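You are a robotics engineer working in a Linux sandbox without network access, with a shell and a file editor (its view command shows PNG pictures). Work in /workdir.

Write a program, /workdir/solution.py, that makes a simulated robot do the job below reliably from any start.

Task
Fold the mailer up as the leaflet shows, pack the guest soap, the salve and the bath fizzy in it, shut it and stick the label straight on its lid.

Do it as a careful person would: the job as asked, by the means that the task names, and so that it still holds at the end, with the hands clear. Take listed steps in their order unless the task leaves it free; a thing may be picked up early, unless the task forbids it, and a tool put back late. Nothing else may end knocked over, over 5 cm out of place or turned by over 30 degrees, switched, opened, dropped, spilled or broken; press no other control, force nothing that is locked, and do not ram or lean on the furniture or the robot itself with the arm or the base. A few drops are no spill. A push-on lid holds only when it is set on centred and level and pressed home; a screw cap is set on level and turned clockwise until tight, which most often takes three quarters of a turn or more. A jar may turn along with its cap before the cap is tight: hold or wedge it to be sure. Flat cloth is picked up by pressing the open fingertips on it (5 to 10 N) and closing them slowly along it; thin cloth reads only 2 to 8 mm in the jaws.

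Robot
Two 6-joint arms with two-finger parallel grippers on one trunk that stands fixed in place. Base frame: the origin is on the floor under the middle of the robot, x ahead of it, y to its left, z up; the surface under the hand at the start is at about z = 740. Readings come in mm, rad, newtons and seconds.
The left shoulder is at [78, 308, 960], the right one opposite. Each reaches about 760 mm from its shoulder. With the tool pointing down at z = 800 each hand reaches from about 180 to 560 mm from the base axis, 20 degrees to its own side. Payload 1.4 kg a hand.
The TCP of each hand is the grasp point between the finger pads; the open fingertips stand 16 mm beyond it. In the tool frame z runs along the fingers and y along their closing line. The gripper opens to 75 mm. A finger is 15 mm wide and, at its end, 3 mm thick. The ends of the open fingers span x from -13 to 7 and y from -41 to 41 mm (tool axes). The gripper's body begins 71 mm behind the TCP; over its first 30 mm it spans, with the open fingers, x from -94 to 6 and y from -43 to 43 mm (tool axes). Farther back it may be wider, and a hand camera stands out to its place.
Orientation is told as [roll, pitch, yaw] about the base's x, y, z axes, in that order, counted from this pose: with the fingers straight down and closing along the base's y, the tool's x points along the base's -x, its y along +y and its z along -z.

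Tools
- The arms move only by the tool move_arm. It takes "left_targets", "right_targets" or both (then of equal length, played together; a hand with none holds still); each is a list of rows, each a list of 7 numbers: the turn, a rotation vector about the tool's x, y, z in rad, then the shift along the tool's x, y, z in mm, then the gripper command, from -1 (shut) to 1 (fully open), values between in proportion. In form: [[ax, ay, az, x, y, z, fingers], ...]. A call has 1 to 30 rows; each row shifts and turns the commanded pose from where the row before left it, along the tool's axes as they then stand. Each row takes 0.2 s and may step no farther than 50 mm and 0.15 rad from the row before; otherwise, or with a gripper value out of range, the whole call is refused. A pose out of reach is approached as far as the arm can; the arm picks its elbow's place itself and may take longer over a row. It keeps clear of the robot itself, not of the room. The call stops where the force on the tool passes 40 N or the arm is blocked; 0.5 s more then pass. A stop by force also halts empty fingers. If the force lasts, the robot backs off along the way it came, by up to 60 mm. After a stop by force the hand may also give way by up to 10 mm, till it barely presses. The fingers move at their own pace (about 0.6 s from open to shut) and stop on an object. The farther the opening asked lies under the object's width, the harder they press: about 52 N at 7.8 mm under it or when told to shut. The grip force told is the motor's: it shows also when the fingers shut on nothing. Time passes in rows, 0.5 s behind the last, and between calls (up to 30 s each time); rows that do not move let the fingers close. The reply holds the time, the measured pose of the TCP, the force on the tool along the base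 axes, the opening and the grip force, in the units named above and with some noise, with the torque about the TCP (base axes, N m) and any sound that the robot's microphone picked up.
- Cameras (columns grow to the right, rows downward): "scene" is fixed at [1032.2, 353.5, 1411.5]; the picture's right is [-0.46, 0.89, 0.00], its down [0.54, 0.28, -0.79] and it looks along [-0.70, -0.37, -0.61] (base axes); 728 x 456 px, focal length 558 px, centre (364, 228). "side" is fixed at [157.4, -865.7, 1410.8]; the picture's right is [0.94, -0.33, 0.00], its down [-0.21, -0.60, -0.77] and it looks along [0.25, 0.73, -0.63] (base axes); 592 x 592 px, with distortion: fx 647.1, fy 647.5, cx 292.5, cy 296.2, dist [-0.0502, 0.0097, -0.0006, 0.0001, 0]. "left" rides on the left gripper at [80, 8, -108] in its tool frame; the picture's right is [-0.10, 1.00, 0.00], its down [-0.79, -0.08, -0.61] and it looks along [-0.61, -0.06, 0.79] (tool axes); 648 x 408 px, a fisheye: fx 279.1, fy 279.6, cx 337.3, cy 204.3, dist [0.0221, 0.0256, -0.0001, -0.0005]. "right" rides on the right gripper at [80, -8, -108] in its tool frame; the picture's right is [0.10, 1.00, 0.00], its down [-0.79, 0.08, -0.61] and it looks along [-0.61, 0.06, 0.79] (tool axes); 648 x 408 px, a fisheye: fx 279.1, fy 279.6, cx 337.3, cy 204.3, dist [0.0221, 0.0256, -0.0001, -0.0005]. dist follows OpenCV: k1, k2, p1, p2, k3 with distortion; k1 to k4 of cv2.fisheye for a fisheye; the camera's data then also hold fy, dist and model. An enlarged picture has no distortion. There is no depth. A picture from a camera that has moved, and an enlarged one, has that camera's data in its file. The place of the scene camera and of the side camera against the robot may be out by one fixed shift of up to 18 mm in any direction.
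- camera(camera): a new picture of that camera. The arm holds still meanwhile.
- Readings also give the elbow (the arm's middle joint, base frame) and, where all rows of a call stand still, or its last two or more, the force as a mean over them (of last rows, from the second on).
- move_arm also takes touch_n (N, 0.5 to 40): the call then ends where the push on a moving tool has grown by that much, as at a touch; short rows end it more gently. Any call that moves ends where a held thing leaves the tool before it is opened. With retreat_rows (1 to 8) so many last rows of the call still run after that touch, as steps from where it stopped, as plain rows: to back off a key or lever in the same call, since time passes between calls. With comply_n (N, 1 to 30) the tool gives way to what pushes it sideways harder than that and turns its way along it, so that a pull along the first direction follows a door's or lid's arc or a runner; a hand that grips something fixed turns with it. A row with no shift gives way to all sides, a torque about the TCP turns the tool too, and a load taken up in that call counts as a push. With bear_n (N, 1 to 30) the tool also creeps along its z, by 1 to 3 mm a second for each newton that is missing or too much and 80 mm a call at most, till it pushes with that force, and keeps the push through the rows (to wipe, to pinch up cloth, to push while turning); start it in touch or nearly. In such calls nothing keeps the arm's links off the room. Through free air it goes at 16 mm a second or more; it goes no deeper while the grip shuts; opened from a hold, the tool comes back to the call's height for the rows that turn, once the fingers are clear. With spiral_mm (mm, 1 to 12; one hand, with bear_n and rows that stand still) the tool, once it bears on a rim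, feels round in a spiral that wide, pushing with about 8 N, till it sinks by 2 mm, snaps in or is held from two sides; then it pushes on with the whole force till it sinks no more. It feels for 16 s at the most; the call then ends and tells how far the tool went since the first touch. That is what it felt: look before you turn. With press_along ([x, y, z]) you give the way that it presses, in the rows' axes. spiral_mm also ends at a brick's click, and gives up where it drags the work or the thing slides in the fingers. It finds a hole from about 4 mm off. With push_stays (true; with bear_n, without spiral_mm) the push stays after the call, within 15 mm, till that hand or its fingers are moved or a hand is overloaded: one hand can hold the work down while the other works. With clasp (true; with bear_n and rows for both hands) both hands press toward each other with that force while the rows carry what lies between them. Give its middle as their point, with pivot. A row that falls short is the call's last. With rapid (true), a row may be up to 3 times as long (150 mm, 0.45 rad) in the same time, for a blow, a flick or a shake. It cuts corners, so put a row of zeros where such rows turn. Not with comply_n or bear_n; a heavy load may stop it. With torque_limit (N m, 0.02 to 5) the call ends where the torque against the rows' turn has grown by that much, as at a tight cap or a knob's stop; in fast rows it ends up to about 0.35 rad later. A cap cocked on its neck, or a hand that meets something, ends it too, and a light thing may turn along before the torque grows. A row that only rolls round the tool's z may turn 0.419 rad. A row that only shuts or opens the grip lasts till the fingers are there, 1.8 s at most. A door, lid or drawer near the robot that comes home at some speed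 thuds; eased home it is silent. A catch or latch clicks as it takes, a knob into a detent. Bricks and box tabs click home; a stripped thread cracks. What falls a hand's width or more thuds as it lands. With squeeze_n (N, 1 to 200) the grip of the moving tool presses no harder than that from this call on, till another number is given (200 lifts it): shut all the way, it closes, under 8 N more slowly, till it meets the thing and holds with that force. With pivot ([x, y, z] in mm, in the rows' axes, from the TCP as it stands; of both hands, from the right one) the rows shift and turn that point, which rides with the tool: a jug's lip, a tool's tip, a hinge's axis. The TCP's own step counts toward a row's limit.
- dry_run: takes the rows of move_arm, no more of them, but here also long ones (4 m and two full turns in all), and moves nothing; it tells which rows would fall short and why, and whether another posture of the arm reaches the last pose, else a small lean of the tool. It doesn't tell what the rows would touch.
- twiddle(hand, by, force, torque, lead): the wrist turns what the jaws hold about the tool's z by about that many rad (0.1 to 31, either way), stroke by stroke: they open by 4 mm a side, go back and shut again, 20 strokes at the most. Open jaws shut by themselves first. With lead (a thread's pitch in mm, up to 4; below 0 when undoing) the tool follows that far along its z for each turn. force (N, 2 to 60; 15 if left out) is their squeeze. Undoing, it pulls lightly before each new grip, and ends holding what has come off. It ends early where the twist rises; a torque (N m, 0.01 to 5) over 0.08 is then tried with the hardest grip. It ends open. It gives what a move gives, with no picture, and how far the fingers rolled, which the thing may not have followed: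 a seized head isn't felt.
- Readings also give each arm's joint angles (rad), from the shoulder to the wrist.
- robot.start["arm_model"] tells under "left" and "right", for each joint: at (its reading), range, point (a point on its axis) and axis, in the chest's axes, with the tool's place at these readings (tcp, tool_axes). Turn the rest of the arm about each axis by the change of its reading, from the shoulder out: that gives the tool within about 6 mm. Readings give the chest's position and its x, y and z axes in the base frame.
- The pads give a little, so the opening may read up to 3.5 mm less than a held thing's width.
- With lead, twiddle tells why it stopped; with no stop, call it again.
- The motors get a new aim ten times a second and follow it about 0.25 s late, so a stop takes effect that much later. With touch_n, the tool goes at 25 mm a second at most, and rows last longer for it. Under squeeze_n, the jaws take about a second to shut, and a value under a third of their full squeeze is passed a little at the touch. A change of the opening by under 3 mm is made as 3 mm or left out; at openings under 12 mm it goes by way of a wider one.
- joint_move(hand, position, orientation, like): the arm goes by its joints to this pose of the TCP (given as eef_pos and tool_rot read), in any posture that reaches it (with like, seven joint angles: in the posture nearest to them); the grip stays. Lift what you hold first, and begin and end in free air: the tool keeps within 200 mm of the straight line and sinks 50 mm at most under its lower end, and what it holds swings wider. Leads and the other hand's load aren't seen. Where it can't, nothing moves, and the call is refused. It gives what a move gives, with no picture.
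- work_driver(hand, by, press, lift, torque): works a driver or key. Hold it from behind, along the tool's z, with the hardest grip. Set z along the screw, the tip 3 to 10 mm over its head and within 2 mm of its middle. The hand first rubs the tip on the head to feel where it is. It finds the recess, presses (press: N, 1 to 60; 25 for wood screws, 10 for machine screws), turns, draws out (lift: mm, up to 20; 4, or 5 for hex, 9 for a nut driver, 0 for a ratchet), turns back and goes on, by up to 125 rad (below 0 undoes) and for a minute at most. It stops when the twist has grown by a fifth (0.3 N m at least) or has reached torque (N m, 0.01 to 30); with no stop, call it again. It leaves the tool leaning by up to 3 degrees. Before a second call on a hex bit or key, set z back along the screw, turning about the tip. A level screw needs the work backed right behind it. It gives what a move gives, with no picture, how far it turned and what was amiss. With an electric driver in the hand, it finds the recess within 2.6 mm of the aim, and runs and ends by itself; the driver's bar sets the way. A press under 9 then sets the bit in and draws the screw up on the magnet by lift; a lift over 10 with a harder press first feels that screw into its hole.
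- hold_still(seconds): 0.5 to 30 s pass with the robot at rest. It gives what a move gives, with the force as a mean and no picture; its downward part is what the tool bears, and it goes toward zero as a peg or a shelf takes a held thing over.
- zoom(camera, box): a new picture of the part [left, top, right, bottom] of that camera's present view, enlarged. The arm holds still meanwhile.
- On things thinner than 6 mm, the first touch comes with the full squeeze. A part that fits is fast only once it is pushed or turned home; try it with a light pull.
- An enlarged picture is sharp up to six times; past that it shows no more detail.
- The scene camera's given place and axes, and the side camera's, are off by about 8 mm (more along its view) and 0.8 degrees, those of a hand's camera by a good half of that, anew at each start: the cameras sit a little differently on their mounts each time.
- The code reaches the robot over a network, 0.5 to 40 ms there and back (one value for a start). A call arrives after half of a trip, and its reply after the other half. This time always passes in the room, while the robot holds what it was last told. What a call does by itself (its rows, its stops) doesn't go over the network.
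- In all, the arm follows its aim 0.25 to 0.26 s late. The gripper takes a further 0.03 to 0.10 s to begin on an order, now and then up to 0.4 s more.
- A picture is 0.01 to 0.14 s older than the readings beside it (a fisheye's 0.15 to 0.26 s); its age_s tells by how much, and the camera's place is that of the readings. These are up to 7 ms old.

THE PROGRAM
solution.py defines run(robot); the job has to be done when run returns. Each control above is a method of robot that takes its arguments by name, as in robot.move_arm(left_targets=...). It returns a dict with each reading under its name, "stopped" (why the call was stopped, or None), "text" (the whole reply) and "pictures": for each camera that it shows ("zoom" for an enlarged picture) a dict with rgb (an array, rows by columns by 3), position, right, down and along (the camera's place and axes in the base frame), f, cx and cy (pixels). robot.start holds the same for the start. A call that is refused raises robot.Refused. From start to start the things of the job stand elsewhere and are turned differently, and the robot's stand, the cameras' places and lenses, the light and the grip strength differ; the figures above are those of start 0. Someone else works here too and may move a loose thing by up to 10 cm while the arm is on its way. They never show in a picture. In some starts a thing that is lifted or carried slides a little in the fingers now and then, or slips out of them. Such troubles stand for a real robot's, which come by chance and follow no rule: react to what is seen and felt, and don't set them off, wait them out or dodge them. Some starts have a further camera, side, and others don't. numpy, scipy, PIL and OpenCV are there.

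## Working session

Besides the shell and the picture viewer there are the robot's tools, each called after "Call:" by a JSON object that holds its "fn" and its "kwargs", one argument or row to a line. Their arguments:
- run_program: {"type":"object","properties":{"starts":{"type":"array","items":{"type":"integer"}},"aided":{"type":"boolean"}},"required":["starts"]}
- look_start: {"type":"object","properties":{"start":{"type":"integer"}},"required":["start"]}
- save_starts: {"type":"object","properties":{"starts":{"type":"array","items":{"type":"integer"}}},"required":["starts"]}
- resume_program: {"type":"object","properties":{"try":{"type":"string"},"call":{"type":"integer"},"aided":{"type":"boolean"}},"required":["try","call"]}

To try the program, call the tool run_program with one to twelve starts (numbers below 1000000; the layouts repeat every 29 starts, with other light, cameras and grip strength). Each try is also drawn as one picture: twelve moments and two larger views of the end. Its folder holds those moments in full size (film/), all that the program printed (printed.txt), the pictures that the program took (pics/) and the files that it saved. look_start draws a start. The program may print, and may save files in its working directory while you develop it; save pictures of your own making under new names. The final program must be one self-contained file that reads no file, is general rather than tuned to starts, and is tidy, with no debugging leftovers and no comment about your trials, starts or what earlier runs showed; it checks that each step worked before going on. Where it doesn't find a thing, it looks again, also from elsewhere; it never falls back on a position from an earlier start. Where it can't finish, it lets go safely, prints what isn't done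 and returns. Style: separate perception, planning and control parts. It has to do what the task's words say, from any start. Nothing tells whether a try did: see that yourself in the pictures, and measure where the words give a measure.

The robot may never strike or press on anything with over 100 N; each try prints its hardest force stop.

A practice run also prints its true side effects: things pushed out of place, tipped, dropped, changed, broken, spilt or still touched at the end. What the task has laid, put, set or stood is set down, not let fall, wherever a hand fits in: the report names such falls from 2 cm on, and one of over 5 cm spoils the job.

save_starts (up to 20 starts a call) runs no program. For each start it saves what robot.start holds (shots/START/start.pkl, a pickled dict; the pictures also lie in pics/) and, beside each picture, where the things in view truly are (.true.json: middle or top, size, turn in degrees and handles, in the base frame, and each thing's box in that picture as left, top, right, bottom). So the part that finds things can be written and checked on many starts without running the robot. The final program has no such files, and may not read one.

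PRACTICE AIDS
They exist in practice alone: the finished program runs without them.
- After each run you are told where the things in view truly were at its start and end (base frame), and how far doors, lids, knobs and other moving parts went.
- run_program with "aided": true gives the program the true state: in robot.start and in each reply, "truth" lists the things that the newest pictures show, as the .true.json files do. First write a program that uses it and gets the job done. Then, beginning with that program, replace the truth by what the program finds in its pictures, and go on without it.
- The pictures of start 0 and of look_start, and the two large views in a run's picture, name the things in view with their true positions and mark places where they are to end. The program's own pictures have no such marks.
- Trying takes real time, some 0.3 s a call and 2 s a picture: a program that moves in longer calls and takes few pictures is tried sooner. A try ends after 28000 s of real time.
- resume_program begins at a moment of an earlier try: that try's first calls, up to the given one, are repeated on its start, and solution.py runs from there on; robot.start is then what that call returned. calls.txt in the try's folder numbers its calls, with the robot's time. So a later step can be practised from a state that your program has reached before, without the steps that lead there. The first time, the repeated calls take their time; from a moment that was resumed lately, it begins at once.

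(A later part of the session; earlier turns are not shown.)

```bash
cd /workdir && cat src/00_head.py src/10_mailer.py src/20_arm.py
```

```text
"""Fold a gift mailer, pack it, shut it and label it.

Lengths are in mm.  A pose is a 4 x 4 matrix.  A hand's pose is that of its fingertips, with the
tool's axes.  The box frame lies on the table under the middle of the mailer's bottom, with X to
the right and Y towards the lid.
"""
import cv2
import numpy as np
from scipy import ndimage
from scipy.optimize import least_squares

TABLE_Z = 740.0
HANDS = ("left", "right")
SIDE = {"left": -1, "right": 1}
OTHER = {"left": "right", "right": "left"}


class Failure(Exception):
    """A step that could not be done."""


# ======================================================================================
# Geometry
# ======================================================================================

def unit(v):
    v = np.asarray(v, float)
    return v / (np.linalg.norm(v, axis=-1, keepdims=True) + 1e-12)


def sind(degrees):
    return np.sin(np.radians(degrees))


def cosd(degrees):
    return np.cos(np.radians(degrees))


def rotation(vector):
    return cv2.Rodrigues(np.asarray(vector, float))[0]


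def rotation_vector(matrix):
    axis = np.array([matrix[2, 1] - matrix[1, 2], matrix[0, 2] - matrix[2, 0],
                     matrix[1, 0] - matrix[0, 1]]) / 2
    sine = np.linalg.norm(axis)
    return axis * np.arctan2(sine, (np.trace(matrix) - 1) / 2) / max(sine, 1e-12)


def pose(position=(0, 0, 0), axes=None):
    result = np.eye(4)
    result[:3, 3] = position
    if axes is not None:
        result[:3, :3] = axes
    return result


def inverse(frame):
    return pose(-frame[:3, :3].T @ frame[:3, 3], frame[:3, :3].T)


def apply(frame, points):
    return np.asarray(points, float) @ frame[:3, :3].T + frame[:3, 3]


def on_table(x, y, yaw):
    """The frame that lies on the table at x, y, turned by yaw degrees."""
    return pose((x, y, TABLE_Z), rotation((0, 0, np.radians(yaw))))


def place_of(frame):
    """x, y and yaw of a frame that lies on the table."""
    return np.array([frame[0, 3], frame[1, 3], np.degrees(np.arctan2(frame[1, 0], frame[0, 0]))])


def turn_about(point, axis, degrees):
    axes = rotation(unit(axis) * np.radians(degrees))
    return pose(point - axes @ np.asarray(point, float), axes)


def blend(first, second, share):
    turn = rotation_vector(first[:3, :3].T @ second[:3, :3])
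    return pose(first[:3, 3] + share * (second[:3, 3] - first[:3, 3]),
                first[:3, :3] @ rotation(share * turn))


def separation(first, second):
    """Distance (mm) and angle (rad) between two poses."""
    return (np.linalg.norm(first[:3, 3] - second[:3, 3]),
            np.linalg.norm(rotation_vector(first[:3, :3].T @ second[:3, :3])))


def arc(x, y, radius, start, end, count=5):
    return [(x + radius * cosd(a), y + radius * sind(a)) for a in np.linspace(start, end, count)]


# ======================================================================================
# The mailer: its panels as they lie in the flat blank
# ======================================================================================

CARD = 3.0


class Panel:
    """A stiff piece of the blank; it rises about a crease through `hinge` on its parent."""

    def __init__(self, parent, hinge, outward, outline):
        self.parent = parent
        self.hinge = np.array([*hinge, CARD / 2])
        self.axis = np.cross([*outward, 0], [0, 0, 1.0])
        self.outline = np.array(outline, float)


def make_panels():
    def both_halves(half):
        return half + [(-x, y) for x, y in half[::-1] if abs(x) > 1e-6]

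    panels = {
        "bottom": Panel(None, (0, 0), (0, 1), both_halves([(98, -56.5), (98, 56.5)])),
        "front": Panel("bottom", (0, -56.5), (0, -1),
                       both_halves(arc(0, -114.3, 11, 90, 0) + [(95, -114.3), (95, -56.5)])),
        "back": Panel("bottom", (0, 56.5), (0, 1), both_halves([(95, 56.5), (95, 114.3)])),
        "lid": Panel("back", (0, 114.3), (0, 1), both_halves([(87, 114.3), (87, 223)])),
        "tuck": Panel("lid", (0, 223), (0, 1), both_halves([(82, 223)] + arc(60, 252, 22, 0, 90))),
    }
    ear = [(95, 59.5), (142, 59.5), (147, 64.5), (147, 96), (122, 110), (95, 112)]
    wings = [
        ("front ear", "front", 95, [(x, -y) for x, y in ear[::-1]]),
        ("back ear", "back", 95, ear),
        ("outer", "bottom", 98, [(98, -56.5), (101, -57.7), (156.5, -57.7), (156.5, 57.7),
                                 (101, 57.7), (98, 56.5)]),
        ("top", "{} outer", 156.5, [(156.5, -54), (162, -54), (162, 54), (156.5, 54)]),
        ("inner", "{} top", 162, [(162, -54), (218.5, -50.5), (218.5, 50.5), (162, 54)]),
        ("flap", "lid", 87, [(87, 116), (95, 117.5), (105, 123), (115, 132.5), (125, 145.5),
                             (135, 162), (135, 199), (87, 216)]),
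    ]
    for hand, side in SIDE.items():
        for name, parent, crease, outline in wings:
            panels[f"{hand} {name}"] = Panel(parent.format(hand), (side * crease, 0), (side, 0),
                                             [(side * x, y) for x, y in outline[::side]])
    return panels


PANELS = make_panels()
SLOTS = [np.array([(89, 18), (93.5, 18), (93.5, 41), (89, 41)]) * (sx, sy)
         for sx in (-1, 1) for sy in (-1, 1)]


def panel_frames(angles):
    """Where each panel of the flat blank is carried by the given crease angles (degrees)."""
    frames = {"bottom": np.eye(4)}
    for name, panel in PANELS.items():
        if panel.parent:
            frames[name] = frames[panel.parent] @ turn_about(panel.hinge, panel.axis,
                                                             angles.get(name, 0.0))
    return frames


# ======================================================================================
# The arms: kinematics, and what lies between their readings and the truth
# ======================================================================================

JOINT_LOW = np.array([-2.583, -1.536, 0.035, -1.536, 0.035, -2.059])
JOINT_HIGH = np.array([3.019, 2.059, 3.054, 1.536, 3.107, 2.059])
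SHOULDER = np.array([60.0, -300.0, 960.0])
UPPER_ARM, FOREARM, FOREARM_BEND, WRIST_LINK = 264.0, 252.24, 0.2402, 74.3
TIP_FROM_TCP = np.array([-5.0, 0.0, 16.0])
TIP_FROM_WRIST = np.array([44.0, 0.0, 166.1]) + TIP_FROM_TCP
FULL_GAP = 75.0
MIRROR = np.diag([1.0, -1.0, 1.0, 1.0])


def as_right(hand, frame):
    """The left arm is the mirror image of the right one."""
    return MIRROR @ frame @ MIRROR if hand == "left" else frame


def joint_angles(hand, tip):
    """The six joint angles for a fingertip pose; the elbow is straight where it is too far."""
    tip = as_right(hand, tip)
    across, _, along = tip[:3, :3].T
    wrist = apply(tip, -TIP_FROM_WRIST) - SHOULDER
    outward = unit([wrist[0], wrist[1], 0])
    normal = np.array([-outward[1], outward[0], 0])
    pitch = np.arctan2(along @ outward, along[2]) % (2 * np.pi)
    swivel = np.cos(pitch) * outward - [0, 0, np.sin(pitch)]
    reach = wrist @ outward - WRIST_LINK * np.sin(pitch) - 20
    height = wrist[2] - WRIST_LINK * np.cos(pitch)
    elbow = np.arccos(np.clip((reach ** 2 + height ** 2 - UPPER_ARM ** 2 - FOREARM ** 2)
                              / (2 * UPPER_ARM * FOREARM), -1, 1))
    shoulder = np.arctan2(reach, height) - np.arctan2(FOREARM * np.sin(elbow),
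                                                      UPPER_ARM + FOREARM * np.cos(elbow))
    return np.array([np.arctan2(outward[1], outward[0]), shoulder, elbow + FOREARM_BEND,
                     pitch - shoulder - elbow - FOREARM_BEND,
                     np.pi / 2 - np.arcsin(np.clip(along @ normal, -1, 1)),
                     np.arctan2(-swivel @ tip[:3, 1], swivel @ across)])


def joint_margin(hand, tip):
    """How far (rad) the nearest joint is from its end; below zero the pose is out of reach."""
    angles = joint_angles(hand, tip)
    return min((angles - JOINT_LOW).min(), (JOINT_HIGH - angles).min(),
               angles[2] - FOREARM_BEND - 0.15)


def arm_chain(angles):
    """Fingertip pose of the right arm, and a point on and the direction of each joint's axis."""
    links = ((0, 0, 0), (20, 0, 0), (0, 0, UPPER_ARM), (-60, 0, 245), (0, 0, WRIST_LINK), (0, 0, 0))
    point, axes, points, directions = SHOULDER, np.eye(3), [], []
    for link, axis, angle in zip(links, (2, 1, 1, 1, 0, 2), angles - [0, 0, 0, 0, np.pi / 2, 0]):
        point = point + axes @ link
        points.append(point)
        directions.append(axes[:, axis])
        axes = axes @ rotation(np.eye(3)[axis] * angle)
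    return pose(point + axes @ TIP_FROM_WRIST, axes), np.array(points), np.array(directions)


def gravity_torques(angles):
    """Roughly what the arm's own weight puts on each joint (N m)."""
    tip, points, directions = arm_chain(angles)
    centres = np.array([points[0], points[1:3].mean(0), points[2:4].mean(0),
                        points[4] - 50 * directions[4], points[4], apply(tip, (-39, 0, -116))])
    weights = np.triu(np.tile([0, 13.7, 9.8, 4.5, 3.9, 5.9], (6, 1)))
    moments = (weights @ centres - weights.sum(1)[:, None] * points) / 1000
    return moments[:, 0] * directions[:, 1] - moments[:, 1] * directions[:, 0]


class ArmModel:
    """Joint offsets, sag and play of one arm, and how its base and its camera really sit."""

    SPREAD = np.r_[0.5, 1, 1, 4, 3, 3,                 # joint offsets, degrees
                   0.01, 0.1, 0.15, 0.5, 0.5, 0.01,    # sag, degrees per N m
                   0.01, 0.01, 0.01, 0.25, 0.25, 0.01, # play, degrees
                   15, 15, 10, 0.4, 0.4, 0.4,          # base, mm and degrees
                   3, 3, 3, 0.5, 0.5, 0.5]             # camera, mm and degrees

    def __init__(self, hand, mount):
        self.hand = hand
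        self.mount = mount
        self.errors = np.zeros(len(self.SPREAD))

    def tip_at(self, angles, torques):
        offset, sag, play, base, _ = self.errors.reshape(5, 6)
        tip = arm_chain(angles + np.radians(offset + sag * torques + play * np.tanh(torques / 0.1)))[0]
        tilt = rotation(np.radians(base[3:]))
        return as_right(self.hand, pose(SHOULDER - tilt @ SHOULDER + base[:3], tilt) @ tip)

    def camera_on(self, tip):
        slip = self.errors[-6:]
        return tip @ self.mount @ pose(slip[:3], rotation(np.radians(slip[3:])))

    def true_pose(self, read):
        angles = joint_angles(self.hand, read)
        return self.tip_at(angles, gravity_torques(angles))

    def read_pose(self, true):
        read = true
        for _ in range(4):
            read = read @ inverse(self.true_pose(read)) @ true
        return read


def calibrate(models, sightings, blank):
    """Fit the arm models to (hand, read pose, camera pose in the box frame) triples.

    Returns the blank's frame and the root mean square of what is left unexplained (mm).
    """
    postures = [joint_angles(hand, read) for hand, read, _ in sightings]
    torques = [gravity_torques(angles) for angles in postures]

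    def misfit(x):
        for hand, share in zip(HANDS, x[3:].reshape(2, -1)):
            models[hand].errors = share * ArmModel.SPREAD
        box, rows = on_table(*x[:3]), []
        for (hand, _, seen), angles, torque in zip(sightings, postures, torques):
            gap = inverse(box @ seen) @ models[hand].camera_on(models[hand].tip_at(angles, torque))
            rows += [apply(gap, (0, 0, 150)) - (0, 0, 150), 150 * rotation_vector(gap[:3, :3])]
        return np.r_[np.ravel(rows) / 0.4, x[3:]]

    fit = least_squares(misfit, np.r_[place_of(blank), np.zeros(2 * len(ArmModel.SPREAD))],
                        loss="soft_l1", f_scale=2.5, max_nfev=25, ftol=1e-4)
    left_over = misfit(fit.x)[:6 * len(sightings)] * 0.4
    return on_table(*fit.x[:3]), float(np.sqrt(np.mean(left_over ** 2)))
```

```bash
cd /workdir && cat src/30_view.py src/40_plan.py src/50_control.py src/60_job.py
```

```text
# ======================================================================================
# Perception
# ======================================================================================

class View:
    """A picture with its lens, and its camera's pose (x right, y down, z along the view)."""

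    def __init__(self, picture):
        self.rgb = np.asarray(picture["rgb"], np.float32)
        self.size = np.array(self.rgb.shape[1::-1])
        self.focal = np.array([picture["f"], picture.get("fy") or picture["f"]])
        self.centre = np.array([picture["cx"], picture["cy"]]) - 0.5
        self.model = picture.get("model")
        self.dist = np.array(picture.get("dist", ()), float)
        u, _, vt = np.linalg.svd(np.array([picture[k] for k in ("right", "down", "along")]).T)
        self.pose = pose(picture["position"], u @ vt)

    def fisheye_gain(self, angle):
        return 1 + sum(k * angle ** (2 * n + 2) for n, k in enumerate(self.dist))

    def pixels(self, points):
        local = apply(inverse(self.pose), points)
        if self.model == "fisheye":
            radius = np.linalg.norm(local[..., :2], axis=-1, keepdims=True) + 1e-9
            angle = np.arctan2(radius, local[..., 2:])
            flat = local[..., :2] / radius * angle * self.fisheye_gain(np.minimum(angle, 1.5))
        else:
            flat = local[..., :2] / np.maximum(local[..., 2:], 1.0)
            if self.dist.any():
                k1, k2, p1, p2, k3 = self.dist
                r2 = np.minimum((flat ** 2).sum(-1, keepdims=True), 1.5)
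                flat = (flat * (1 + k1 * r2 + k2 * r2 ** 2 + k3 * r2 ** 3
                                + 2 * (flat @ (p2, p1))[..., None]) + r2 * (p2, p1))
        return self.centre + self.focal * flat

    def local_rays(self, pixels):
        flat = (np.asarray(pixels, float).reshape(-1, 2) - self.centre) / self.focal
        if self.model == "fisheye":
            radius = np.linalg.norm(flat, axis=1, keepdims=True) + 1e-9
            angle = radius
            for _ in range(12):
                angle = radius / self.fisheye_gain(angle)
            return np.c_[flat / radius * np.sin(angle), np.cos(angle)]
        if self.dist.any():
            flat = cv2.undistortPoints(flat[:, None], np.eye(3), self.dist)[:, 0]
        return unit(np.c_[flat, np.ones(len(flat))])

    def on_level(self, pixels, z):
        """Where the rays through these pixels meet the level plane at height z."""
        rays = self.local_rays(pixels) @ self.pose[:3, :3].T
        return self.pose[:3, 3] + rays * ((z - self.pose[2, 3]) / np.minimum(rays[:, 2:], -0.02))

    def shows(self, pixels, border=3):
        inside = ((pixels >= border) & (pixels < self.size - border)).all(-1)
        if self.model == "fisheye":
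            inside &= np.linalg.norm((pixels - self.centre) / self.focal, axis=-1) < 1.13
        return inside


def sample(image, pixels):
    """Interpolated values of an image at a two-dimensional array of pixels."""
    pixels = np.asarray(pixels, np.float32)
    return cv2.remap(image, pixels[..., 0], pixels[..., 1], cv2.INTER_LINEAR)


def is_teal(rgb):
    red, green, blue = np.moveaxis(rgb, -1, 0)
    return (green > 1.2 * red) & (blue > 1.12 * red) & (green - red > 9) & (blue > 0.8 * green)


def is_wood(rgb):
    red, green, blue = np.moveaxis(rgb, -1, 0)
    return (red > 1.25 * blue) & (red > 1.03 * green) & (green > 1.05 * blue) & (red > 45)


class Outline:
    """Signed distance from the edge of the flat blank, in the box frame."""

    ORIGIN, SCALE = np.array([-330, -220]), 4

    def __init__(self):
        mask = np.zeros((620 * self.SCALE, 660 * self.SCALE), np.uint8)
        shapes = [(panel.outline, 1) for panel in PANELS.values()] + [(slot, 0) for slot in SLOTS]
        for shape, value in shapes:
            corners = np.round((shape - self.ORIGIN) * self.SCALE * 16).astype(np.int32)
            cv2.fillPoly(mask, [corners], value, shift=4)
        inside, outside = (cv2.distanceTransform(m, cv2.DIST_L2, 0) for m in (mask, 1 - mask))
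        self.field = cv2.GaussianBlur(np.where(mask, 1 - inside, outside), (0, 0), 1) / self.SCALE

    def distance(self, points):
        cells = (points[..., :2] - self.ORIGIN) * self.SCALE
        return ndimage.map_coordinates(self.field, [cells[..., 1], cells[..., 0]], order=1,
                                       mode="nearest", output=float)


OUTLINE = Outline()


def table_grid(step, z=TABLE_Z):
    x, y = np.meshgrid(np.arange(0, 900, step), np.arange(-750, 750, step), indexing="ij")
    return np.stack([x, y, np.full(x.shape, z)], -1).astype(float)


def find_blank(views):
    """The flat blank's frame, roughly, and the share of it that was seen to be teal."""
    step, half = 5, 60
    grid = table_grid(step)
    votes = np.zeros(grid.shape[:2], np.float32)
    for view in views:
        pixels = view.pixels(grid)
        colours = sample(cv2.GaussianBlur(view.rgb, (0, 0), 1), pixels)
        votes += view.shows(pixels) * (1.0 * is_teal(colours) - is_wood(colours))
    votes = np.pad(np.clip(votes, -1, 1), half)
    offsets = step * np.stack(np.mgrid[-half:half + 1, -half:half + 1], -1)
    best = (-np.inf, None)
    for yaw in range(-180, 180, 3):
        distance = OUTLINE.distance(offsets @ on_table(0, 0, yaw)[:2, :2])
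        template = ((distance < 0) - 0.5 * ((distance > 0) & (distance < 20))).astype(np.float32)
        scores = cv2.matchTemplate(votes, template, cv2.TM_CCORR) / np.abs(template).sum()
        cell = np.unravel_index(scores.argmax(), scores.shape)
        if scores[cell] > best[0]:
            best = (scores[cell], on_table(*grid[cell][:2], yaw))
    return best[1], best[0]


def teal_borders(view):
    """Subpixel points where teal card ends against the wooden table."""
    image = cv2.GaussianBlur(view.rgb, (0, 0), 0.6)
    teal = is_teal(image).astype(np.uint8)
    contours = [c[:, 0] for c in cv2.findContours(teal, cv2.RETR_LIST, cv2.CHAIN_APPROX_NONE)[0]
                if len(c) > 30]
    if not contours:
        return np.zeros((0, 2))
    points = np.vstack(contours)
    slope = np.stack(np.gradient(cv2.GaussianBlur(teal.astype(np.float32), (0, 0), 1.5))[::-1], -1)
    normals = -unit(slope[points[:, 1], points[:, 0]])
    steps = np.arange(-4, 9.01, 0.5)
    colours = sample(image, points[:, None] + steps[:, None] * normals[:, None])
    beyond = colours[:, -4:].mean(1)
    cool = colours[..., 1:].sum(-1) - colours[..., 0] * (beyond[:, 1:].sum(-1) / (beyond[:, 0] + 1e-3))[:, None]
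    cool /= np.maximum(cool[:, :3].mean(1, keepdims=True), 1.0)
    rows, cross = np.arange(len(points)), np.argmax(cool < 0.5, 1)
    before, after = cool[rows, cross - 1], cool[rows, cross]
    shift = steps[cross - 1] + 0.5 * (before - 0.5) / np.maximum(before - after, 1e-6)
    return (points + shift[:, None] * normals)[is_wood(beyond) & (cross > 3) & (cross < 14)]


def locate_camera(view, blank):
    """The camera's pose in the frame of the flat blank, or None if the outline does not fit."""
    borders = teal_borders(view)
    if len(borders) < 200:
        return None
    rays, guess = view.local_rays(borders), inverse(blank) @ view.pose
    reach = np.linalg.norm(guess[:3, 3])

    def moved(x):
        return pose(guess[:3, 3] + x[:3], rotation(x[3:] / reach) @ guess[:3, :3])

    def misfit(x, stiffness):
        camera = moved(x)
        directions = rays @ camera[:3, :3].T
        ranges = (CARD - camera[2, 3]) / np.minimum(directions[:, 2], -0.05)
        distances = OUTLINE.distance(camera[:3, 3] + directions * ranges[:, None])
        return np.r_[distances * np.median(ranges) / ranges, stiffness * x]

    x = np.zeros(6)
    for tolerance, stiffness in ((10, 1), (3, 0.3), (1, 0.03), (0.4, 0.003)):
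        x = least_squares(misfit, x, loss="cauchy", f_scale=tolerance, args=(stiffness,),
                          max_nfev=30).x
    fitting = np.abs(misfit(x, 0)[:-6]) < 1.2
    return moved(x) if fitting.sum() > 200 and fitting.mean() > 0.55 else None


# ======================================================================================
# Planning
# ======================================================================================

def grip(position, heading=-90.0, lean=(0.0, 0.0)):
    """A fingertip pose.

    With the fingers straight down, `heading` is the direction (degrees from X) in which the
    camera stands out; the hand is then leant over its tips by `lean` degrees towards X and Y.
    """
    upright = np.array([[cosd(heading), sind(heading), 0], [sind(heading), -cosd(heading), 0],
                        [0, 0, -1]]).T
    return pose(position, rotation(np.radians([-lean[1], lean[0], 0])) @ upright)


def rest_pose(hand):
    return grip((290, -SIDE[hand] * 310, TABLE_Z + 220), 180)


def swing(hand, start, end):
    """Poses on a straight line whose turn follows the joints, so that none runs into its end."""
    first, last = joint_angles(hand, start), joint_angles(hand, end)
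    count = max(1, int(np.ceil(np.abs(last - first).max() / 0.37)))
    return [pose(blend(start, end, share)[:3, 3],
                 as_right(hand, arm_chain(first + share * (last - first))[0])[:3, :3])
            for share in np.arange(1, count) / count] + [end]


def survey_poses(hand, blank):
    """Varied poses from which a hand's camera sees most of the flat blank."""
    side = SIDE[hand]
    x, y, _ = apply(blank, (0, 30, 0))
    frame = on_table(np.clip(x, 320, 420), y, -90)
    wishes = [(0, 30, 150, 0, (0, 0)), (60, 20, 105, 0, (40, 0)), (90, -10, 105, 60, (35, -10)),
              (0, -10, 115, 110, (10, 10)), (-40, 10, 105, 50, (-15, 0)), (0, 40, 110, 10, (0, -25)),
              (90, 30, 105, -50, (15, -10)), (60, 0, 110, -30, (20, 20)), (-30, 10, 105, 20, (30, 10))]
    poses = []
    for aside, ahead, up, turn, lean in wishes:
        for back in range(0, 200, 20):
            wish = frame @ grip((side * (aside + back), ahead - 0.6 * back, up), -90 + side * turn,
                                (side * lean[0], lean[1]))
            if joint_margin(hand, wish) > 0.2:
                poses.append(wish)
                break
    return poses


# ======================================================================================
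# Control
# ======================================================================================

def read_tip(reply, hand):
    """A hand's fingertip pose as its motors tell it."""
    roll, pitch, yaw = reply[f"{hand}_tool_rot"]
    axes = (rotation((0, 0, yaw)) @ rotation((0, pitch, 0)) @ rotation((roll, 0, 0))
            @ np.diag([-1.0, 1.0, -1.0]))
    return pose(reply[f"{hand}_eef_pos"], axes) @ pose(TIP_FROM_TCP)


class Rig:
    """Moves the hands to true poses and takes pictures whose cameras stand at true poses."""

    ROW_SECONDS, ROW_TURN, ROWS_PER_CALL = 0.2, 0.13, 30

    def __init__(self, robot):
        self.robot = robot
        self.readings = {k: v for k, v in robot.start.items() if k != "pictures"}
        self.lenses = {name: View(picture) for name, picture in robot.start["pictures"].items()}
        self.fixed = {name: np.eye(4) for name in self.lenses if name not in HANDS}
        self.command = {hand: self.read(hand) for hand in HANDS}
        self.opening = {hand: FULL_GAP for hand in HANDS}
        self.models = {hand: ArmModel(hand, inverse(self.read(hand)) @ self.lenses[hand].pose)
                       for hand in HANDS}

    def read(self, hand):
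        return read_tip(self.readings, hand)

    def tip(self, hand):
        return self.models[hand].true_pose(self.read(hand))

    def aim(self, hand):
        return self.models[hand].true_pose(self.command[hand])

    def gap(self, hand):
        return self.readings[f"{hand}_finger_gap"]

    def force(self, hand):
        return np.array(self.readings[f"{hand}_contact_force"])

    def note(self, reply):
        self.readings.update({k: v for k, v in reply.items() if k != "pictures"})
        return reply["stopped"]

    def camera_pose(self, camera):
        if camera in HANDS:
            return self.models[camera].camera_on(self.tip(camera))
        return self.fixed[camera] @ self.lenses[camera].pose

    def look(self, camera, points=None):
        """A new picture; with points, an enlarged one that just holds them."""
        lens = self.lenses[camera]
        told = self.read(camera) @ self.models[camera].mount if camera in HANDS else lens.pose
        true = self.camera_pose(camera)
        if points is None:
            view = View(self.robot.camera(camera=camera)["pictures"][camera])
        else:
            pixels = lens.pixels(apply(lens.pose @ inverse(true), points))
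            low = np.clip(pixels.min(0), 0, lens.size - 24)
            high = np.clip(pixels.max(0), low + 24, lens.size)
            box = [int(v) for v in (*low, *high)]
            view = View(self.robot.zoom(camera=camera, box=box)["pictures"]["zoom"])
        view.pose = true @ inverse(told) @ view.pose
        return view

    def wait(self, seconds=0.5):
        self.note(self.robot.hold_still(seconds=seconds))

    def move(self, paths, speed=150.0, **options):
        """Play a list of (true pose, opening) for one hand or both; returns why it stopped."""
        aims = {hand: [] for hand in paths}
        last = {hand: (self.aim(hand), self.opening[hand]) for hand in paths}
        for index in range(max(map(len, paths.values()))):
            goal = {hand: path[min(index, len(path) - 1)] for hand, path in paths.items()}
            spans = np.array([separation(last[hand][0], goal[hand][0]) for hand in paths])
            count = max(1, int(np.ceil((spans / (speed * self.ROW_SECONDS, self.ROW_TURN)).max())))
            for hand in paths:
                (start, was), (end, opening) = last[hand], goal[hand]
                aims[hand] += [(self.models[hand].read_pose(blend(start, end, share)),
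                                was + share * (opening - was))
                               for share in np.arange(1, count + 1) / count]
            last = goal
        for first in range(0, len(next(iter(aims.values()))), self.ROWS_PER_CALL):
            stopped = self.play({hand: rows[first:first + self.ROWS_PER_CALL]
                                 for hand, rows in aims.items()}, **options)
            if stopped:
                return stopped
        return None

    def play(self, aims, **options):
        """One call of move_arm through these (read pose, opening) rows."""
        trails, targets = {}, {}
        for hand, rows in aims.items():
            trails[hand] = [self.command[hand]] + [aim for aim, _ in rows]
            tcps = [tip @ pose(-TIP_FROM_TCP) for tip in trails[hand]]
            steps = [inverse(a) @ b for a, b in zip(tcps, tcps[1:])]
            targets[f"{hand}_targets"] = [
                [*rotation_vector(step[:3, :3]).tolist(), *step[:3, 3].tolist(),
                 float(np.clip(2 * opening / FULL_GAP - 1, -1, 1))]
                for step, (_, opening) in zip(steps, rows)]
        stopped = self.note(self.robot.move_arm(**targets, **options))
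        for hand, rows in aims.items():
            self.command[hand], self.opening[hand] = rows[-1]
            if stopped:
                self.command[hand], row = nearest_on(trails[hand], self.read(hand))
                self.opening[hand] = rows[row][1]
        return stopped


def nearest_on(trail, reached):
    """The pose on a trail of poses that lies nearest to the reached one, and its row."""
    shares = np.linspace(0, 1, 21)
    candidates = [(blend(a, b, share), row)
                  for row, (a, b) in enumerate(zip(trail, trail[1:])) for share in shares]
    return min(candidates, key=lambda c: np.hypot(*np.multiply(separation(c[0], reached), (1, 100))))


# ======================================================================================
# The job
# ======================================================================================

class Job:
    def __init__(self, robot):
        self.rig = Rig(robot)
        self.box = None
        self.angles = {}

    def travel(self, goals, opening=0.0):
        rig = self.rig
        paths = {hand: [(p, opening) for p in swing(hand, rig.aim(hand), goal)]
                 for hand, goal in goals.items()}
        return rig.move(paths, 200)

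    def survey(self):
        rig = self.rig
        self.travel({hand: rest_pose(hand) for hand in HANDS})
        blank, score = find_blank([rig.look(camera) for camera in rig.lenses])
        sightings = []
        for hand in HANDS:
            for goal in survey_poses(hand, blank):
                self.travel({hand: goal})
                rig.wait()
                seen = locate_camera(rig.look(hand), blank)
                if seen is not None:
                    sightings.append((hand, rig.read(hand), seen))
            self.travel({hand: rest_pose(hand)})
        self.box, error = calibrate(rig.models, sightings, blank)
        self.sightings = sightings
        print("survey", round(score, 2), len(sightings), round(error, 2), place_of(self.box).round(1))
        corners = apply(self.box, [(x, y, 0) for x in (-230, 230) for y in (-130, 280)])
        for camera in rig.fixed:
            view = rig.look(camera, corners)
            seen = locate_camera(view, self.box)
            if seen is not None:
                rig.fixed[camera] = self.box @ seen @ inverse(view.pose)
```

```bash
cd /workdir && cat exp/dev.py build.py last.sh; cat exp/e5.py exp/e4.py
```

```text
import pickle, base64, zlib
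np.set_printoptions(suppress=True, linewidth=170, precision=1)
SHORT={'front wall':'front','back wall':'back','lid':'lid'}
def tname(n):
    n=n.replace('mailer ','')
    return SHORT.get(n,n.replace('wall top','top').replace(' wall','').replace('dust flap','flap').replace('lid ','').replace('tuck flap','tuck'))
def abbr(n): return ''.join(w[0] for w in n.split()) if ' ' in n else n
class Counter:
    def __init__(s,robot,n=0): s._r=robot; s.n=n; s.start=robot.start; s.Refused=robot.Refused; s.truth=robot.start.get('truth',[]); s.log=open('log.txt','w')
    def __getattr__(s,k):
        f=getattr(s._r,k)
        def g(**kw):
            r=f(**kw); s.n+=1
            if 'truth' in r: s.truth=r['truth']
            extra=[l for l in r['text'].split('\n') if not l.startswith(('left_','right_','clock','chest','left joints','right joints','taken','stops so far','hardest press')) and 'times;' not in l]
            if extra and k!='dry_run': say('   [%d]'%s.n,' | '.join(extra)[:170])
            return r
        return g
LOG=[]
def say(*a):
    LOG.append(' '.join(str(x) for x in a)); open('log.txt','w').write('\n'.join(LOG)+'\n')
print=say
def tangles(job): return {tname(t['name']):t['now'] for t in job.rig.robot.truth if 'now' in t}
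def tbox(job):
    for t in job.rig.robot.truth:
        if t['name']=='mailer': return np.array([*t['centre'],t['yaw'],t['tilt']])
def status(job,tag,hands=HANDS):
    r=job.rig
    say(tag,*[f"{h[0].upper()}{apply(inverse(job.box),r.tip(h)[:3,3])} F{(r.force(h)@job.box[:3,:3]).round(0)} g{r.gap(h)}" for h in hands],'|',' '.join(f'{abbr(k)}={v:.0f}' for k,v in tangles(job).items() if abs(v)>0.5),'| box',tbox(job))
NP=[0]
def peek(job,tag,at=(0,0,30),rad=150,cams=None):
    ims=[]
    for c in cams or job.rig.fixed:
        v=job.rig.look(c,None if c in HANDS else apply(job.box,np.array(at)+rad*np.r_[np.eye(3),-np.eye(3)]*[1,1,.6]))
        ims.append(cv2.resize(v.rgb,(int(v.size[0]*400/v.size[1]),400),interpolation=cv2.INTER_AREA))
    NP[0]+=1; cv2.imwrite(f'p{NP[0]:02d}_{tag}.png',np.hstack(ims)[:,:,::-1].astype(np.uint8))
def checkpoint(job,name):
    job.rig.wait(); r=job.rig
    lens={k:{**v.__dict__,'rgb':None} for k,v in r.lenses.items()}
    st=dict(n=r.robot.n,rig={k:v for k,v in r.__dict__.items() if k not in('robot','lenses','models')},lens=lens,models={h:m.__dict__ for h,m in r.models.items()},job={k:v for k,v in job.__dict__.items() if k!='rig'})
    pickle.dump(st,open(f'ck_{name}.pkl','wb')); say('CHECKPOINT',name,'call',r.robot.n)
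def make(cls,d): o=cls.__new__(cls); o.__dict__.update(d); return o
def begin(robot):
    if not STATE: return Job(Counter(robot))
    st=pickle.loads(zlib.decompress(base64.b64decode(STATE)))
    rig=make(Rig,st['rig']); rig.robot=Counter(robot,st['n']); rig.lenses={k:make(View,v) for k,v in st['lens'].items()}; rig.models={k:make(ArmModel,v) for k,v in st['models'].items()}
    job=make(Job,st['job']); job.rig=rig; return job
def fing(p,gap,toward):
    """pose such that the inner face of the finger on the `toward` side is at p's position"""
    s=np.sign(p[:3,1]@np.array(toward,float)); return p@pose((0,-s*gap/2,0))
def mv(job,speed=60,L=None,R=None,**kw):
    paths={}
    for h,pp in(('left',L),('right',R)):
        if pp is None: continue
        if not isinstance(pp,list): pp=[pp]
        g=job.rig.opening[h]; out=[]
        for p in pp:
            if isinstance(p,tuple): p,g=p
            m=joint_margin(h,job.box@p)
            if m<0.03: say('  !! margin',h,round(m,2),joint_angles(h,job.box@p).round(2).tolist())
            out.append((job.box@p,g))
        paths[h]=out
    return job.rig.move(paths,speed,**kw)
def tr(job,L=None,R=None,g=0):
    return job.travel({h:job.box@p for h,p in(('left',L),('right',R)) if p is not None},g)
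def refind(job):
    ps=[]
    for h in HANDS:
        v=job.rig.look(h); s=locate_camera(v,job.box)
        if s is not None: b=v.pose@inverse(s); ps.append(place_of(b)); say(' refind',h,place_of(b),round(b[2,3],1))
    job.box=on_table(*np.mean(ps,0))
REC=[]
_play=Rig.play
def play(self,aims,**o):
    r=_play(self,aims,**o)
    for h in aims: REC.append((h,self.command[h],self.read(h),self.force(h),np.array(self.readings[h+'_ft_torque']),r))
    pickle.dump(REC,open('rec.pkl','wb')); return r
Rig.play=play
import sys, glob, base64, zlib, pickle
# build.py [experiment.py [checkpoint.pkl]]
src=''.join(open(f).read() for f in sorted(glob.glob('/workdir/src/*.py')))
open('/workdir/lib.py','w').write(src)
if len(sys.argv)>1:
    st=''
    if len(sys.argv)>2:
        raw=open(sys.argv[2],'rb').read(); st=base64.b64encode(zlib.compress(raw)).decode(); print('resume at call',pickle.loads(raw)['n'])
    src+=f'\nSTATE="{st}"\n'+open('/workdir/exp/dev.py').read()+open(sys.argv[1]).read()
else: src=src.rstrip()+'\n'
compile(src,'solution.py','exec'); open('/workdir/solution.py','w').write(src)
#!/bin/bash
# last.sh [cols] [width]: print log of the newest run, montage of its peeks in tmp/m.png
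cd /workdir; D=$(ls -d runs/* | tail -1); echo $D $(date +%H:%M); cat $D/log.txt | cut -c1-230; tail -5 $D/printed.txt | cut -c1-200
ls $D/p[0-9]*.png >/dev/null 2>&1 && python3 mont.py tmp/m.png ${1:-2} ${2:-800} $D/p[0-9]*.png
def run(robot):
    job=begin(robot); rig=job.rig
    Lp=lambda z:grip((-30,25,z),-150,(-30,0))
    F=lambda y,z,l=25:grip((35,y,z),0,(10,-l))
    A=lambda a,r,l=25:F(-56.5-r*cosd(a),1.5+r*sind(a),l)
    tr(job,Lp(60),F(-125,60)); mv(job,80,Lp(10),F(-125,8)); mv(job,30,Lp(-5),F(-122,0))
    mv(job,20,R=F(-106,0)); peek(job,'push',(20,-90,10),60); status(job,'push')
    for a in (10,25,45,60):
        mv(job,20,R=A(a,50)); status(job,f'a{a}',['right'])
    peek(job,'a60',(20,-90,10),60)
    mv(job,60,R=[A(60,75),A(20,85)]); status(job,'free',['right'])
    for t in (2,5,10): rig.wait(t); status(job,f'wait{t}',[])
    checkpoint(job,'f60')
    for top in (90,120,150):
        a0=tangles(job)['front']
        mv(job,60,R=[A(a0,75),A(a0-4,62),A(a0-4,50)]+[A(a,50) for a in np.arange(a0+5,70,8)]); status(job,'up',['right'])
        mv(job,60,R=[A(55,56),A(60,45)]+[A(a,45) for a in np.arange(70,top+1,10)]); status(job,f'top{top}',['right'])
        peek(job,f'top{top}',(20,-70,10),70)
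        mv(job,80,R=[A(a,45) for a in np.arange(top,59,-15)]+[A(50,80),A(20,85)]); status(job,'free',['right'])
        for t in (2,10): rig.wait(t); status(job,f'wait{t}',[])
    for t in (30,30): rig.wait(t); status(job,f'wait{t}',[])
def run(robot):
    job=begin(robot); rig=job.rig
    Lp=lambda z:grip((-70,0,z),-90,(-25,-10))
    mv(job,30,Lp(-6))
    G=30
    for l,X in ((20,208),(45,208),(62,208)):
        F=lambda x,z:(fing(grip((x,0,z),-90,(l,0)),G,(1,0,0)),G)
        mv(job,150,R=[F(235,50),F(235,8)]); mv(job,30,R=F(226,0)); status(job,'down')
        for x in (214,X): mv(job,20,R=F(x,0)); status(job,f'x{x}',['right'])
        peek(job,'push',(210,0,10),40)
        for a in (2,4,10,20):
            mv(job,20,R=F(98+(X-98)*cosd(a),(X-98)*sind(a))); status(job,f'a{a}',['right'])
            if a in(10,): peek(job,f'a{a}',(190,0,20),60)
        mv(job,50,R=F(245,45)); status(job,'free',['right'])
```

```bash
cd /workdir && ls runs/*; ls runs/003_start7/pics | head -30; cat runs/012_start3/calls.txt | tail -8; cat summ.py; python3 summ.py | head -40
```

```text
runs/001_start0:
calls.txt
film
film.png
pics
printed.txt
solution.py

runs/003_start7:
calls.txt
film
film.png
pics
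printed.txt
solution.py

runs/004_start0:
calls.txt
film
film.png
pics
printed.txt
solution.py

runs/005_start0:
calls.txt
film
film.png
log.pkl
pics
printed.txt
solution.py

runs/006_start3:
calls.txt
ck_survey.pkl
film
film.png
log.txt
pics
printed.txt
solution.py

runs/007_start3:
calls.txt
ck_held.pkl
film
film.png
log.txt
p01_down.png
p02_push.png
p03_a6.png
p04_a20.png
pics
printed.txt
solution.py

runs/008_start3:
calls.txt
ck_held.pkl
ck_survey.pkl
film
film.png
log.txt
p01_down.png
p02_push.png
p03_a6.png
p04_a20.png
pics
printed.txt
solution.py

runs/009_start3:
calls.txt
ck_held.pkl
film
film.png
log.txt
p01_push.png
p02_a10.png
p03_push.png
p04_a10.png
p05_push.png
p06_a10.png
pics
printed.txt
rec.pkl
solution.py

runs/010_start3:
calls.txt
film
film.png
log.txt
p01_push.png
p02_a10.png
p03_push.png
p04_a10.png
p05_push.png
p06_a10.png
pics
printed.txt
rec.pkl
solution.py

runs/011_start3:
calls.txt
ck_f60.pkl
film
film.png
log.txt
p01_push.png
p02_a60.png
p03_top90.png
p04_top120.png
p05_top150.png
pics
printed.txt
rec.pkl
solution.py

runs/012_start3:
calls.txt
film
film.png
log.txt
out.pkl
pics
printed.txt
rec.pkl
solution.py
000_left.json
000_left.png
000_right.json
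000_right.png
000_scene.json
000_scene.png
000_side.json
000_side.png
001_zoom.json
001_zoom.png
002_zoom.json
002_zoom.png
003_zoom.json
003_zoom.png
004_zoom.json
004_zoom.png
005_zoom.json
005_zoom.png
006_zoom.json
006_zoom.png
007_zoom.json
007_zoom.png
008_zoom.json
008_zoom.png
009_zoom.json
009_zoom.png
177 163.6 s hold_still
178 163.6 s camera
179 164.6 s move_arm
180 165.6 s hold_still
181 166.6 s hold_still
182 167.6 s hold_still
183 168.6 s hold_still
184 168.6 s camera
import pickle, json, glob, numpy as np, cv2, os
ims=[]
for s in sorted(int(x) for x in os.listdir('shots')):
    d=pickle.load(open(f'shots/{s}/start.pkl','rb'))
    T={}
    for f in glob.glob(f'shots/{s}/pics/*.true.json'):
        for t in json.load(open(f))['things']: T[t['name']]=t
    print('==',s,list(d['pictures']), d['left_eef_pos'], d['right_eef_pos'], d['chest position'], d['arm_model']['left']['point'][0], d['pictures']['scene']['position'], d['pictures']['scene']['rgb'].shape, d['pictures']['left']['rgb'].shape, d['pictures']['left'].get('model'))
    for n,t in T.items():
        if 'bottle' in n: continue
        if 'moves' in t: continue
        print('   ',n,t.get('centre',t.get('top')),t.get('size'),t.get('yaw'))
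    ims.append(cv2.resize(np.array(d['pictures']['scene']['rgb']),(480,300)))
for k in range(0,len(ims),12):
    c=ims[k:k+12]
    while len(c)%3: c.append(np.zeros_like(c[0]))
    cv2.imwrite(f'tmp/scenes{k//12}.png',np.vstack([np.hstack(c[i:i+3]) for i in range(0,len(c),3)])[:,:,::-1])
== 0 ['scene', 'right', 'left', 'side'] [287.9, 421.6, 997.7] [336.1, -205.1, 956.9] [-0.0, 0.0, 960.1] [60.0, 300.0, -40.9] [1032.2  353.5 1411.5] (456, 728, 3) (408, 648, 3) fisheye
    mailer [312.0, -195.0, 741.0] [196.0, 113.0, 3.0] -70.0
    guest soap [507.0, 251.0, 757.0] [70.0, 48.0, 24.0] 5.0
    mailer inside [316.0, -193.0, 743.0] [152.0, 86.0] -70.0
    salve [477.0, 180.0, 756.0] [48.0, 48.0, 22.0] -3.0
    bath fizzy [545.0, 135.0, 756.0] [48.0, 48.0, 22.0] -178.0
    label [348.0, -520.0, 815.0] [60.0, 90.0, 0.0] -123.0
== 1 ['scene', 'right', 'left', 'side'] [294.9, 559.0, 957.1] [325.9, -77.3, 956.9] [-0.0, -0.0, 960.0] [60.0, 300.0, -40.9] [ 242.2 -780.5 1437. ] (456, 728, 3) (408, 648, 3) fisheye
    mailer [418.0, -62.0, 741.0] [196.0, 113.0, 3.0] -76.0
    guest soap [462.0, 316.0, 757.0] [70.0, 48.0, 24.0] 133.0
    mailer inside [422.0, -61.0, 743.0] [152.0, 86.0] -76.0
    salve [537.0, 336.0, 756.0] [48.0, 48.0, 22.0] 125.0
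    bath fizzy [530.0, 417.0, 756.0] [48.0, 48.0, 22.0] -50.0
    label [507.0, -433.0, 815.0] [60.0, 90.0, 0.0] -101.0
== 2 ['scene', 'right', 'left', 'side'] [271.3, 38.5, 989.1] [337.8, -205.5, 956.5] [0.0, 0.2, 960.1] [60.0, 300.0, -40.9] [ 670.9  401.1 1550.4] (456, 728, 3) (408, 648, 3) fisheye
    mailer [387.0, -167.0, 741.0] [196.0, 113.0, 3.0] -59.0
    guest soap [347.0, 208.0, 757.0] [70.0, 48.0, 24.0] 61.0
    mailer inside [390.0, -165.0, 743.0] [152.0, 86.0] -59.0
    salve [388.0, 142.0, 756.0] [48.0, 48.0, 22.0] 53.0
    bath fizzy [463.0, 173.0, 756.0] [48.0, 48.0, 22.0] -122.0
    label [478.0, -509.0, 815.0] [60.0, 90.0, 0.0] -128.0
== 3 ['scene', 'right', 'left', 'side'] [244.1, 480.9, 1012.6] [275.8, -441.1, 1013.8] [0.1, 0.1, 960.1] [60.0, 300.0, -40.9] [1207.9  285.6 1419.8] (456, 728, 3) (408, 648, 3) fisheye
    mailer [417.0, -44.0, 741.0] [196.0, 113.0, 3.0] -102.0
    guest soap [525.0, 282.0, 757.0] [70.0, 48.0, 24.0] 115.0
    mailer inside [420.0, -45.0, 743.0] [152.0, 86.0] -102.0
    salve [602.0, 278.0, 756.0] [48.0, 48.0, 22.0] 107.0
    bath fizzy [620.0, 357.0, 756.0] [48.0, 48.0, 22.0] -68.0
    label [502.0, -438.0, 815.0] [60.0, 90.0, 0.0] -72.0
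== 4 ['scene', 'right', 'left', 'side'] [347.2, 186.5, 956.6] [356.7, -170.2, 956.9] [-0.1, -0.0, 960.1] [60.0, 300.0, -40.9] [ 133.  -763.2 1381.9] (456, 728, 3) (408, 648, 3) fisheye
    mailer [323.0, -90.0, 741.0] [196.0, 113.0, 3.0] -118.0
    guest soap [416.0, 209.0, 757.0] [70.0, 48.0, 24.0] 154.0
    mailer inside [326.0, -92.0, 743.0] [152.0, 86.0] -118.0
    salve [478.0, 255.0, 756.0] [48.0, 48.0, 22.0] 146.0
    bath fizzy [443.0, 328.0, 756.0] [48.0, 48.0, 22.0] -29.0
    label [447.0, -443.0, 815.0] [60.0, 90.0, 0.0] -106.0
    gift order tray [442.0, 257.0, 747.0] [170.0, 220.0, 14.0] 151.0
== 5 ['scene', 'right', 'left', 'side'] [351.4, 179.1, 956.9] [277.6, -437.4, 1014.2] [-0.2, 0.1, 960.0] [60.0, 300.0, -40.9] [ -10.4 -886.1 2242.5] (456, 728, 3) (408, 648, 3) fisheye
    mailer [437.0, -54.0, 741.0] [196.0, 113.0, 3.0] -107.0
    guest soap [399.0, 266.0, 757.0] [70.0, 48.0, 24.0] 135.0
    mailer inside [441.0, -55.0, 743.0] [152.0, 86.0] -107.0Exception ignored on flushing sys.stdout:
BrokenPipeError: [Errno 32] Broken pipe
```

View /workdir/start0/pics/000_side.png

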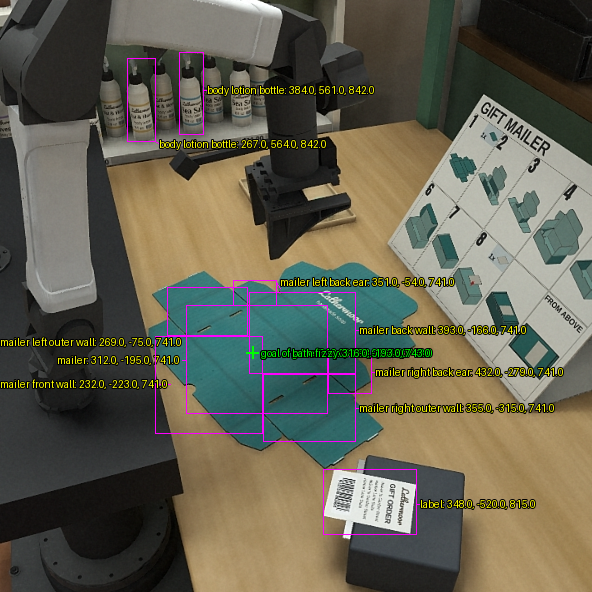

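```bash
cd /workdir && ls -la runs/003_start7/pics/*.png tmp | head -60; cat runs/003_start7/solution.py
```

```text
-rw-r--r-- 1 agent agent 363857 Jan  1  1970 runs/003_start7/pics/000_left.png
-rw-r--r-- 1 agent agent 345735 Jan  1  1970 runs/003_start7/pics/000_right.png
-rw-r--r-- 1 agent agent 453173 Jan  1  1970 runs/003_start7/pics/000_scene.png
-rw-r--r-- 1 agent agent 593786 Jan  1  1970 runs/003_start7/pics/000_side.png
-rw-r--r-- 1 agent agent 397659 Jan  1  1970 runs/003_start7/pics/001_zoom.png
-rw-r--r-- 1 agent agent 402405 Jan  1  1970 runs/003_start7/pics/002_zoom.png
-rw-r--r-- 1 agent agent 419510 Jan  1  1970 runs/003_start7/pics/003_zoom.png
-rw-r--r-- 1 agent agent 396144 Jan  1  1970 runs/003_start7/pics/004_zoom.png
-rw-r--r-- 1 agent agent 379970 Jan  1  1970 runs/003_start7/pics/005_zoom.png
-rw-r--r-- 1 agent agent 332167 Jan  1  1970 runs/003_start7/pics/006_zoom.png
-rw-r--r-- 1 agent agent 337886 Jan  1  1970 runs/003_start7/pics/007_zoom.png
-rw-r--r-- 1 agent agent 354246 Jan  1  1970 runs/003_start7/pics/008_zoom.png
-rw-r--r-- 1 agent agent 360790 Jan  1  1970 runs/003_start7/pics/009_zoom.png

tmp:
total 9332
drwxr-xr-x 2 agent agent    4096 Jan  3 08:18 .
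drwxr-xr-x 9 agent agent    4096 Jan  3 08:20 ..
-rw-r--r-- 1 agent agent  468667 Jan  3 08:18 cal0.pkl
-rw-r--r-- 1 agent agent 1210987 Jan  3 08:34 m.png
-rw-r--r-- 1 agent agent 1289850 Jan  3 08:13 m2.png
-rw-r--r-- 1 agent agent 1728923 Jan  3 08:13 r0.png
-rw-r--r-- 1 agent agent  422192 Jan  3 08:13 r1.png
-rw-r--r-- 1 agent agent 2641312 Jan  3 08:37 scenes0.png
-rw-r--r-- 1 agent agent 1772835 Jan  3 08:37 scenes1.png
import numpy as np
def run(robot):
    k=728/480
    for b in ([250,50,340,130],[320,80,410,170],[235,100,325,190],[295,140,385,230],[100,155,275,285],[100,190,190,255],[140,220,230,285],[180,155,275,225],[300,215,390,295]):
        r = robot.zoom(camera='scene', box=[int(x*k) for x in b])
```

```bash
cd /workdir && python3 mont.py tmp/m.png 3 560 runs/003_start7/pics/00[1-9]_zoom.png
```

```text
(no output)
```

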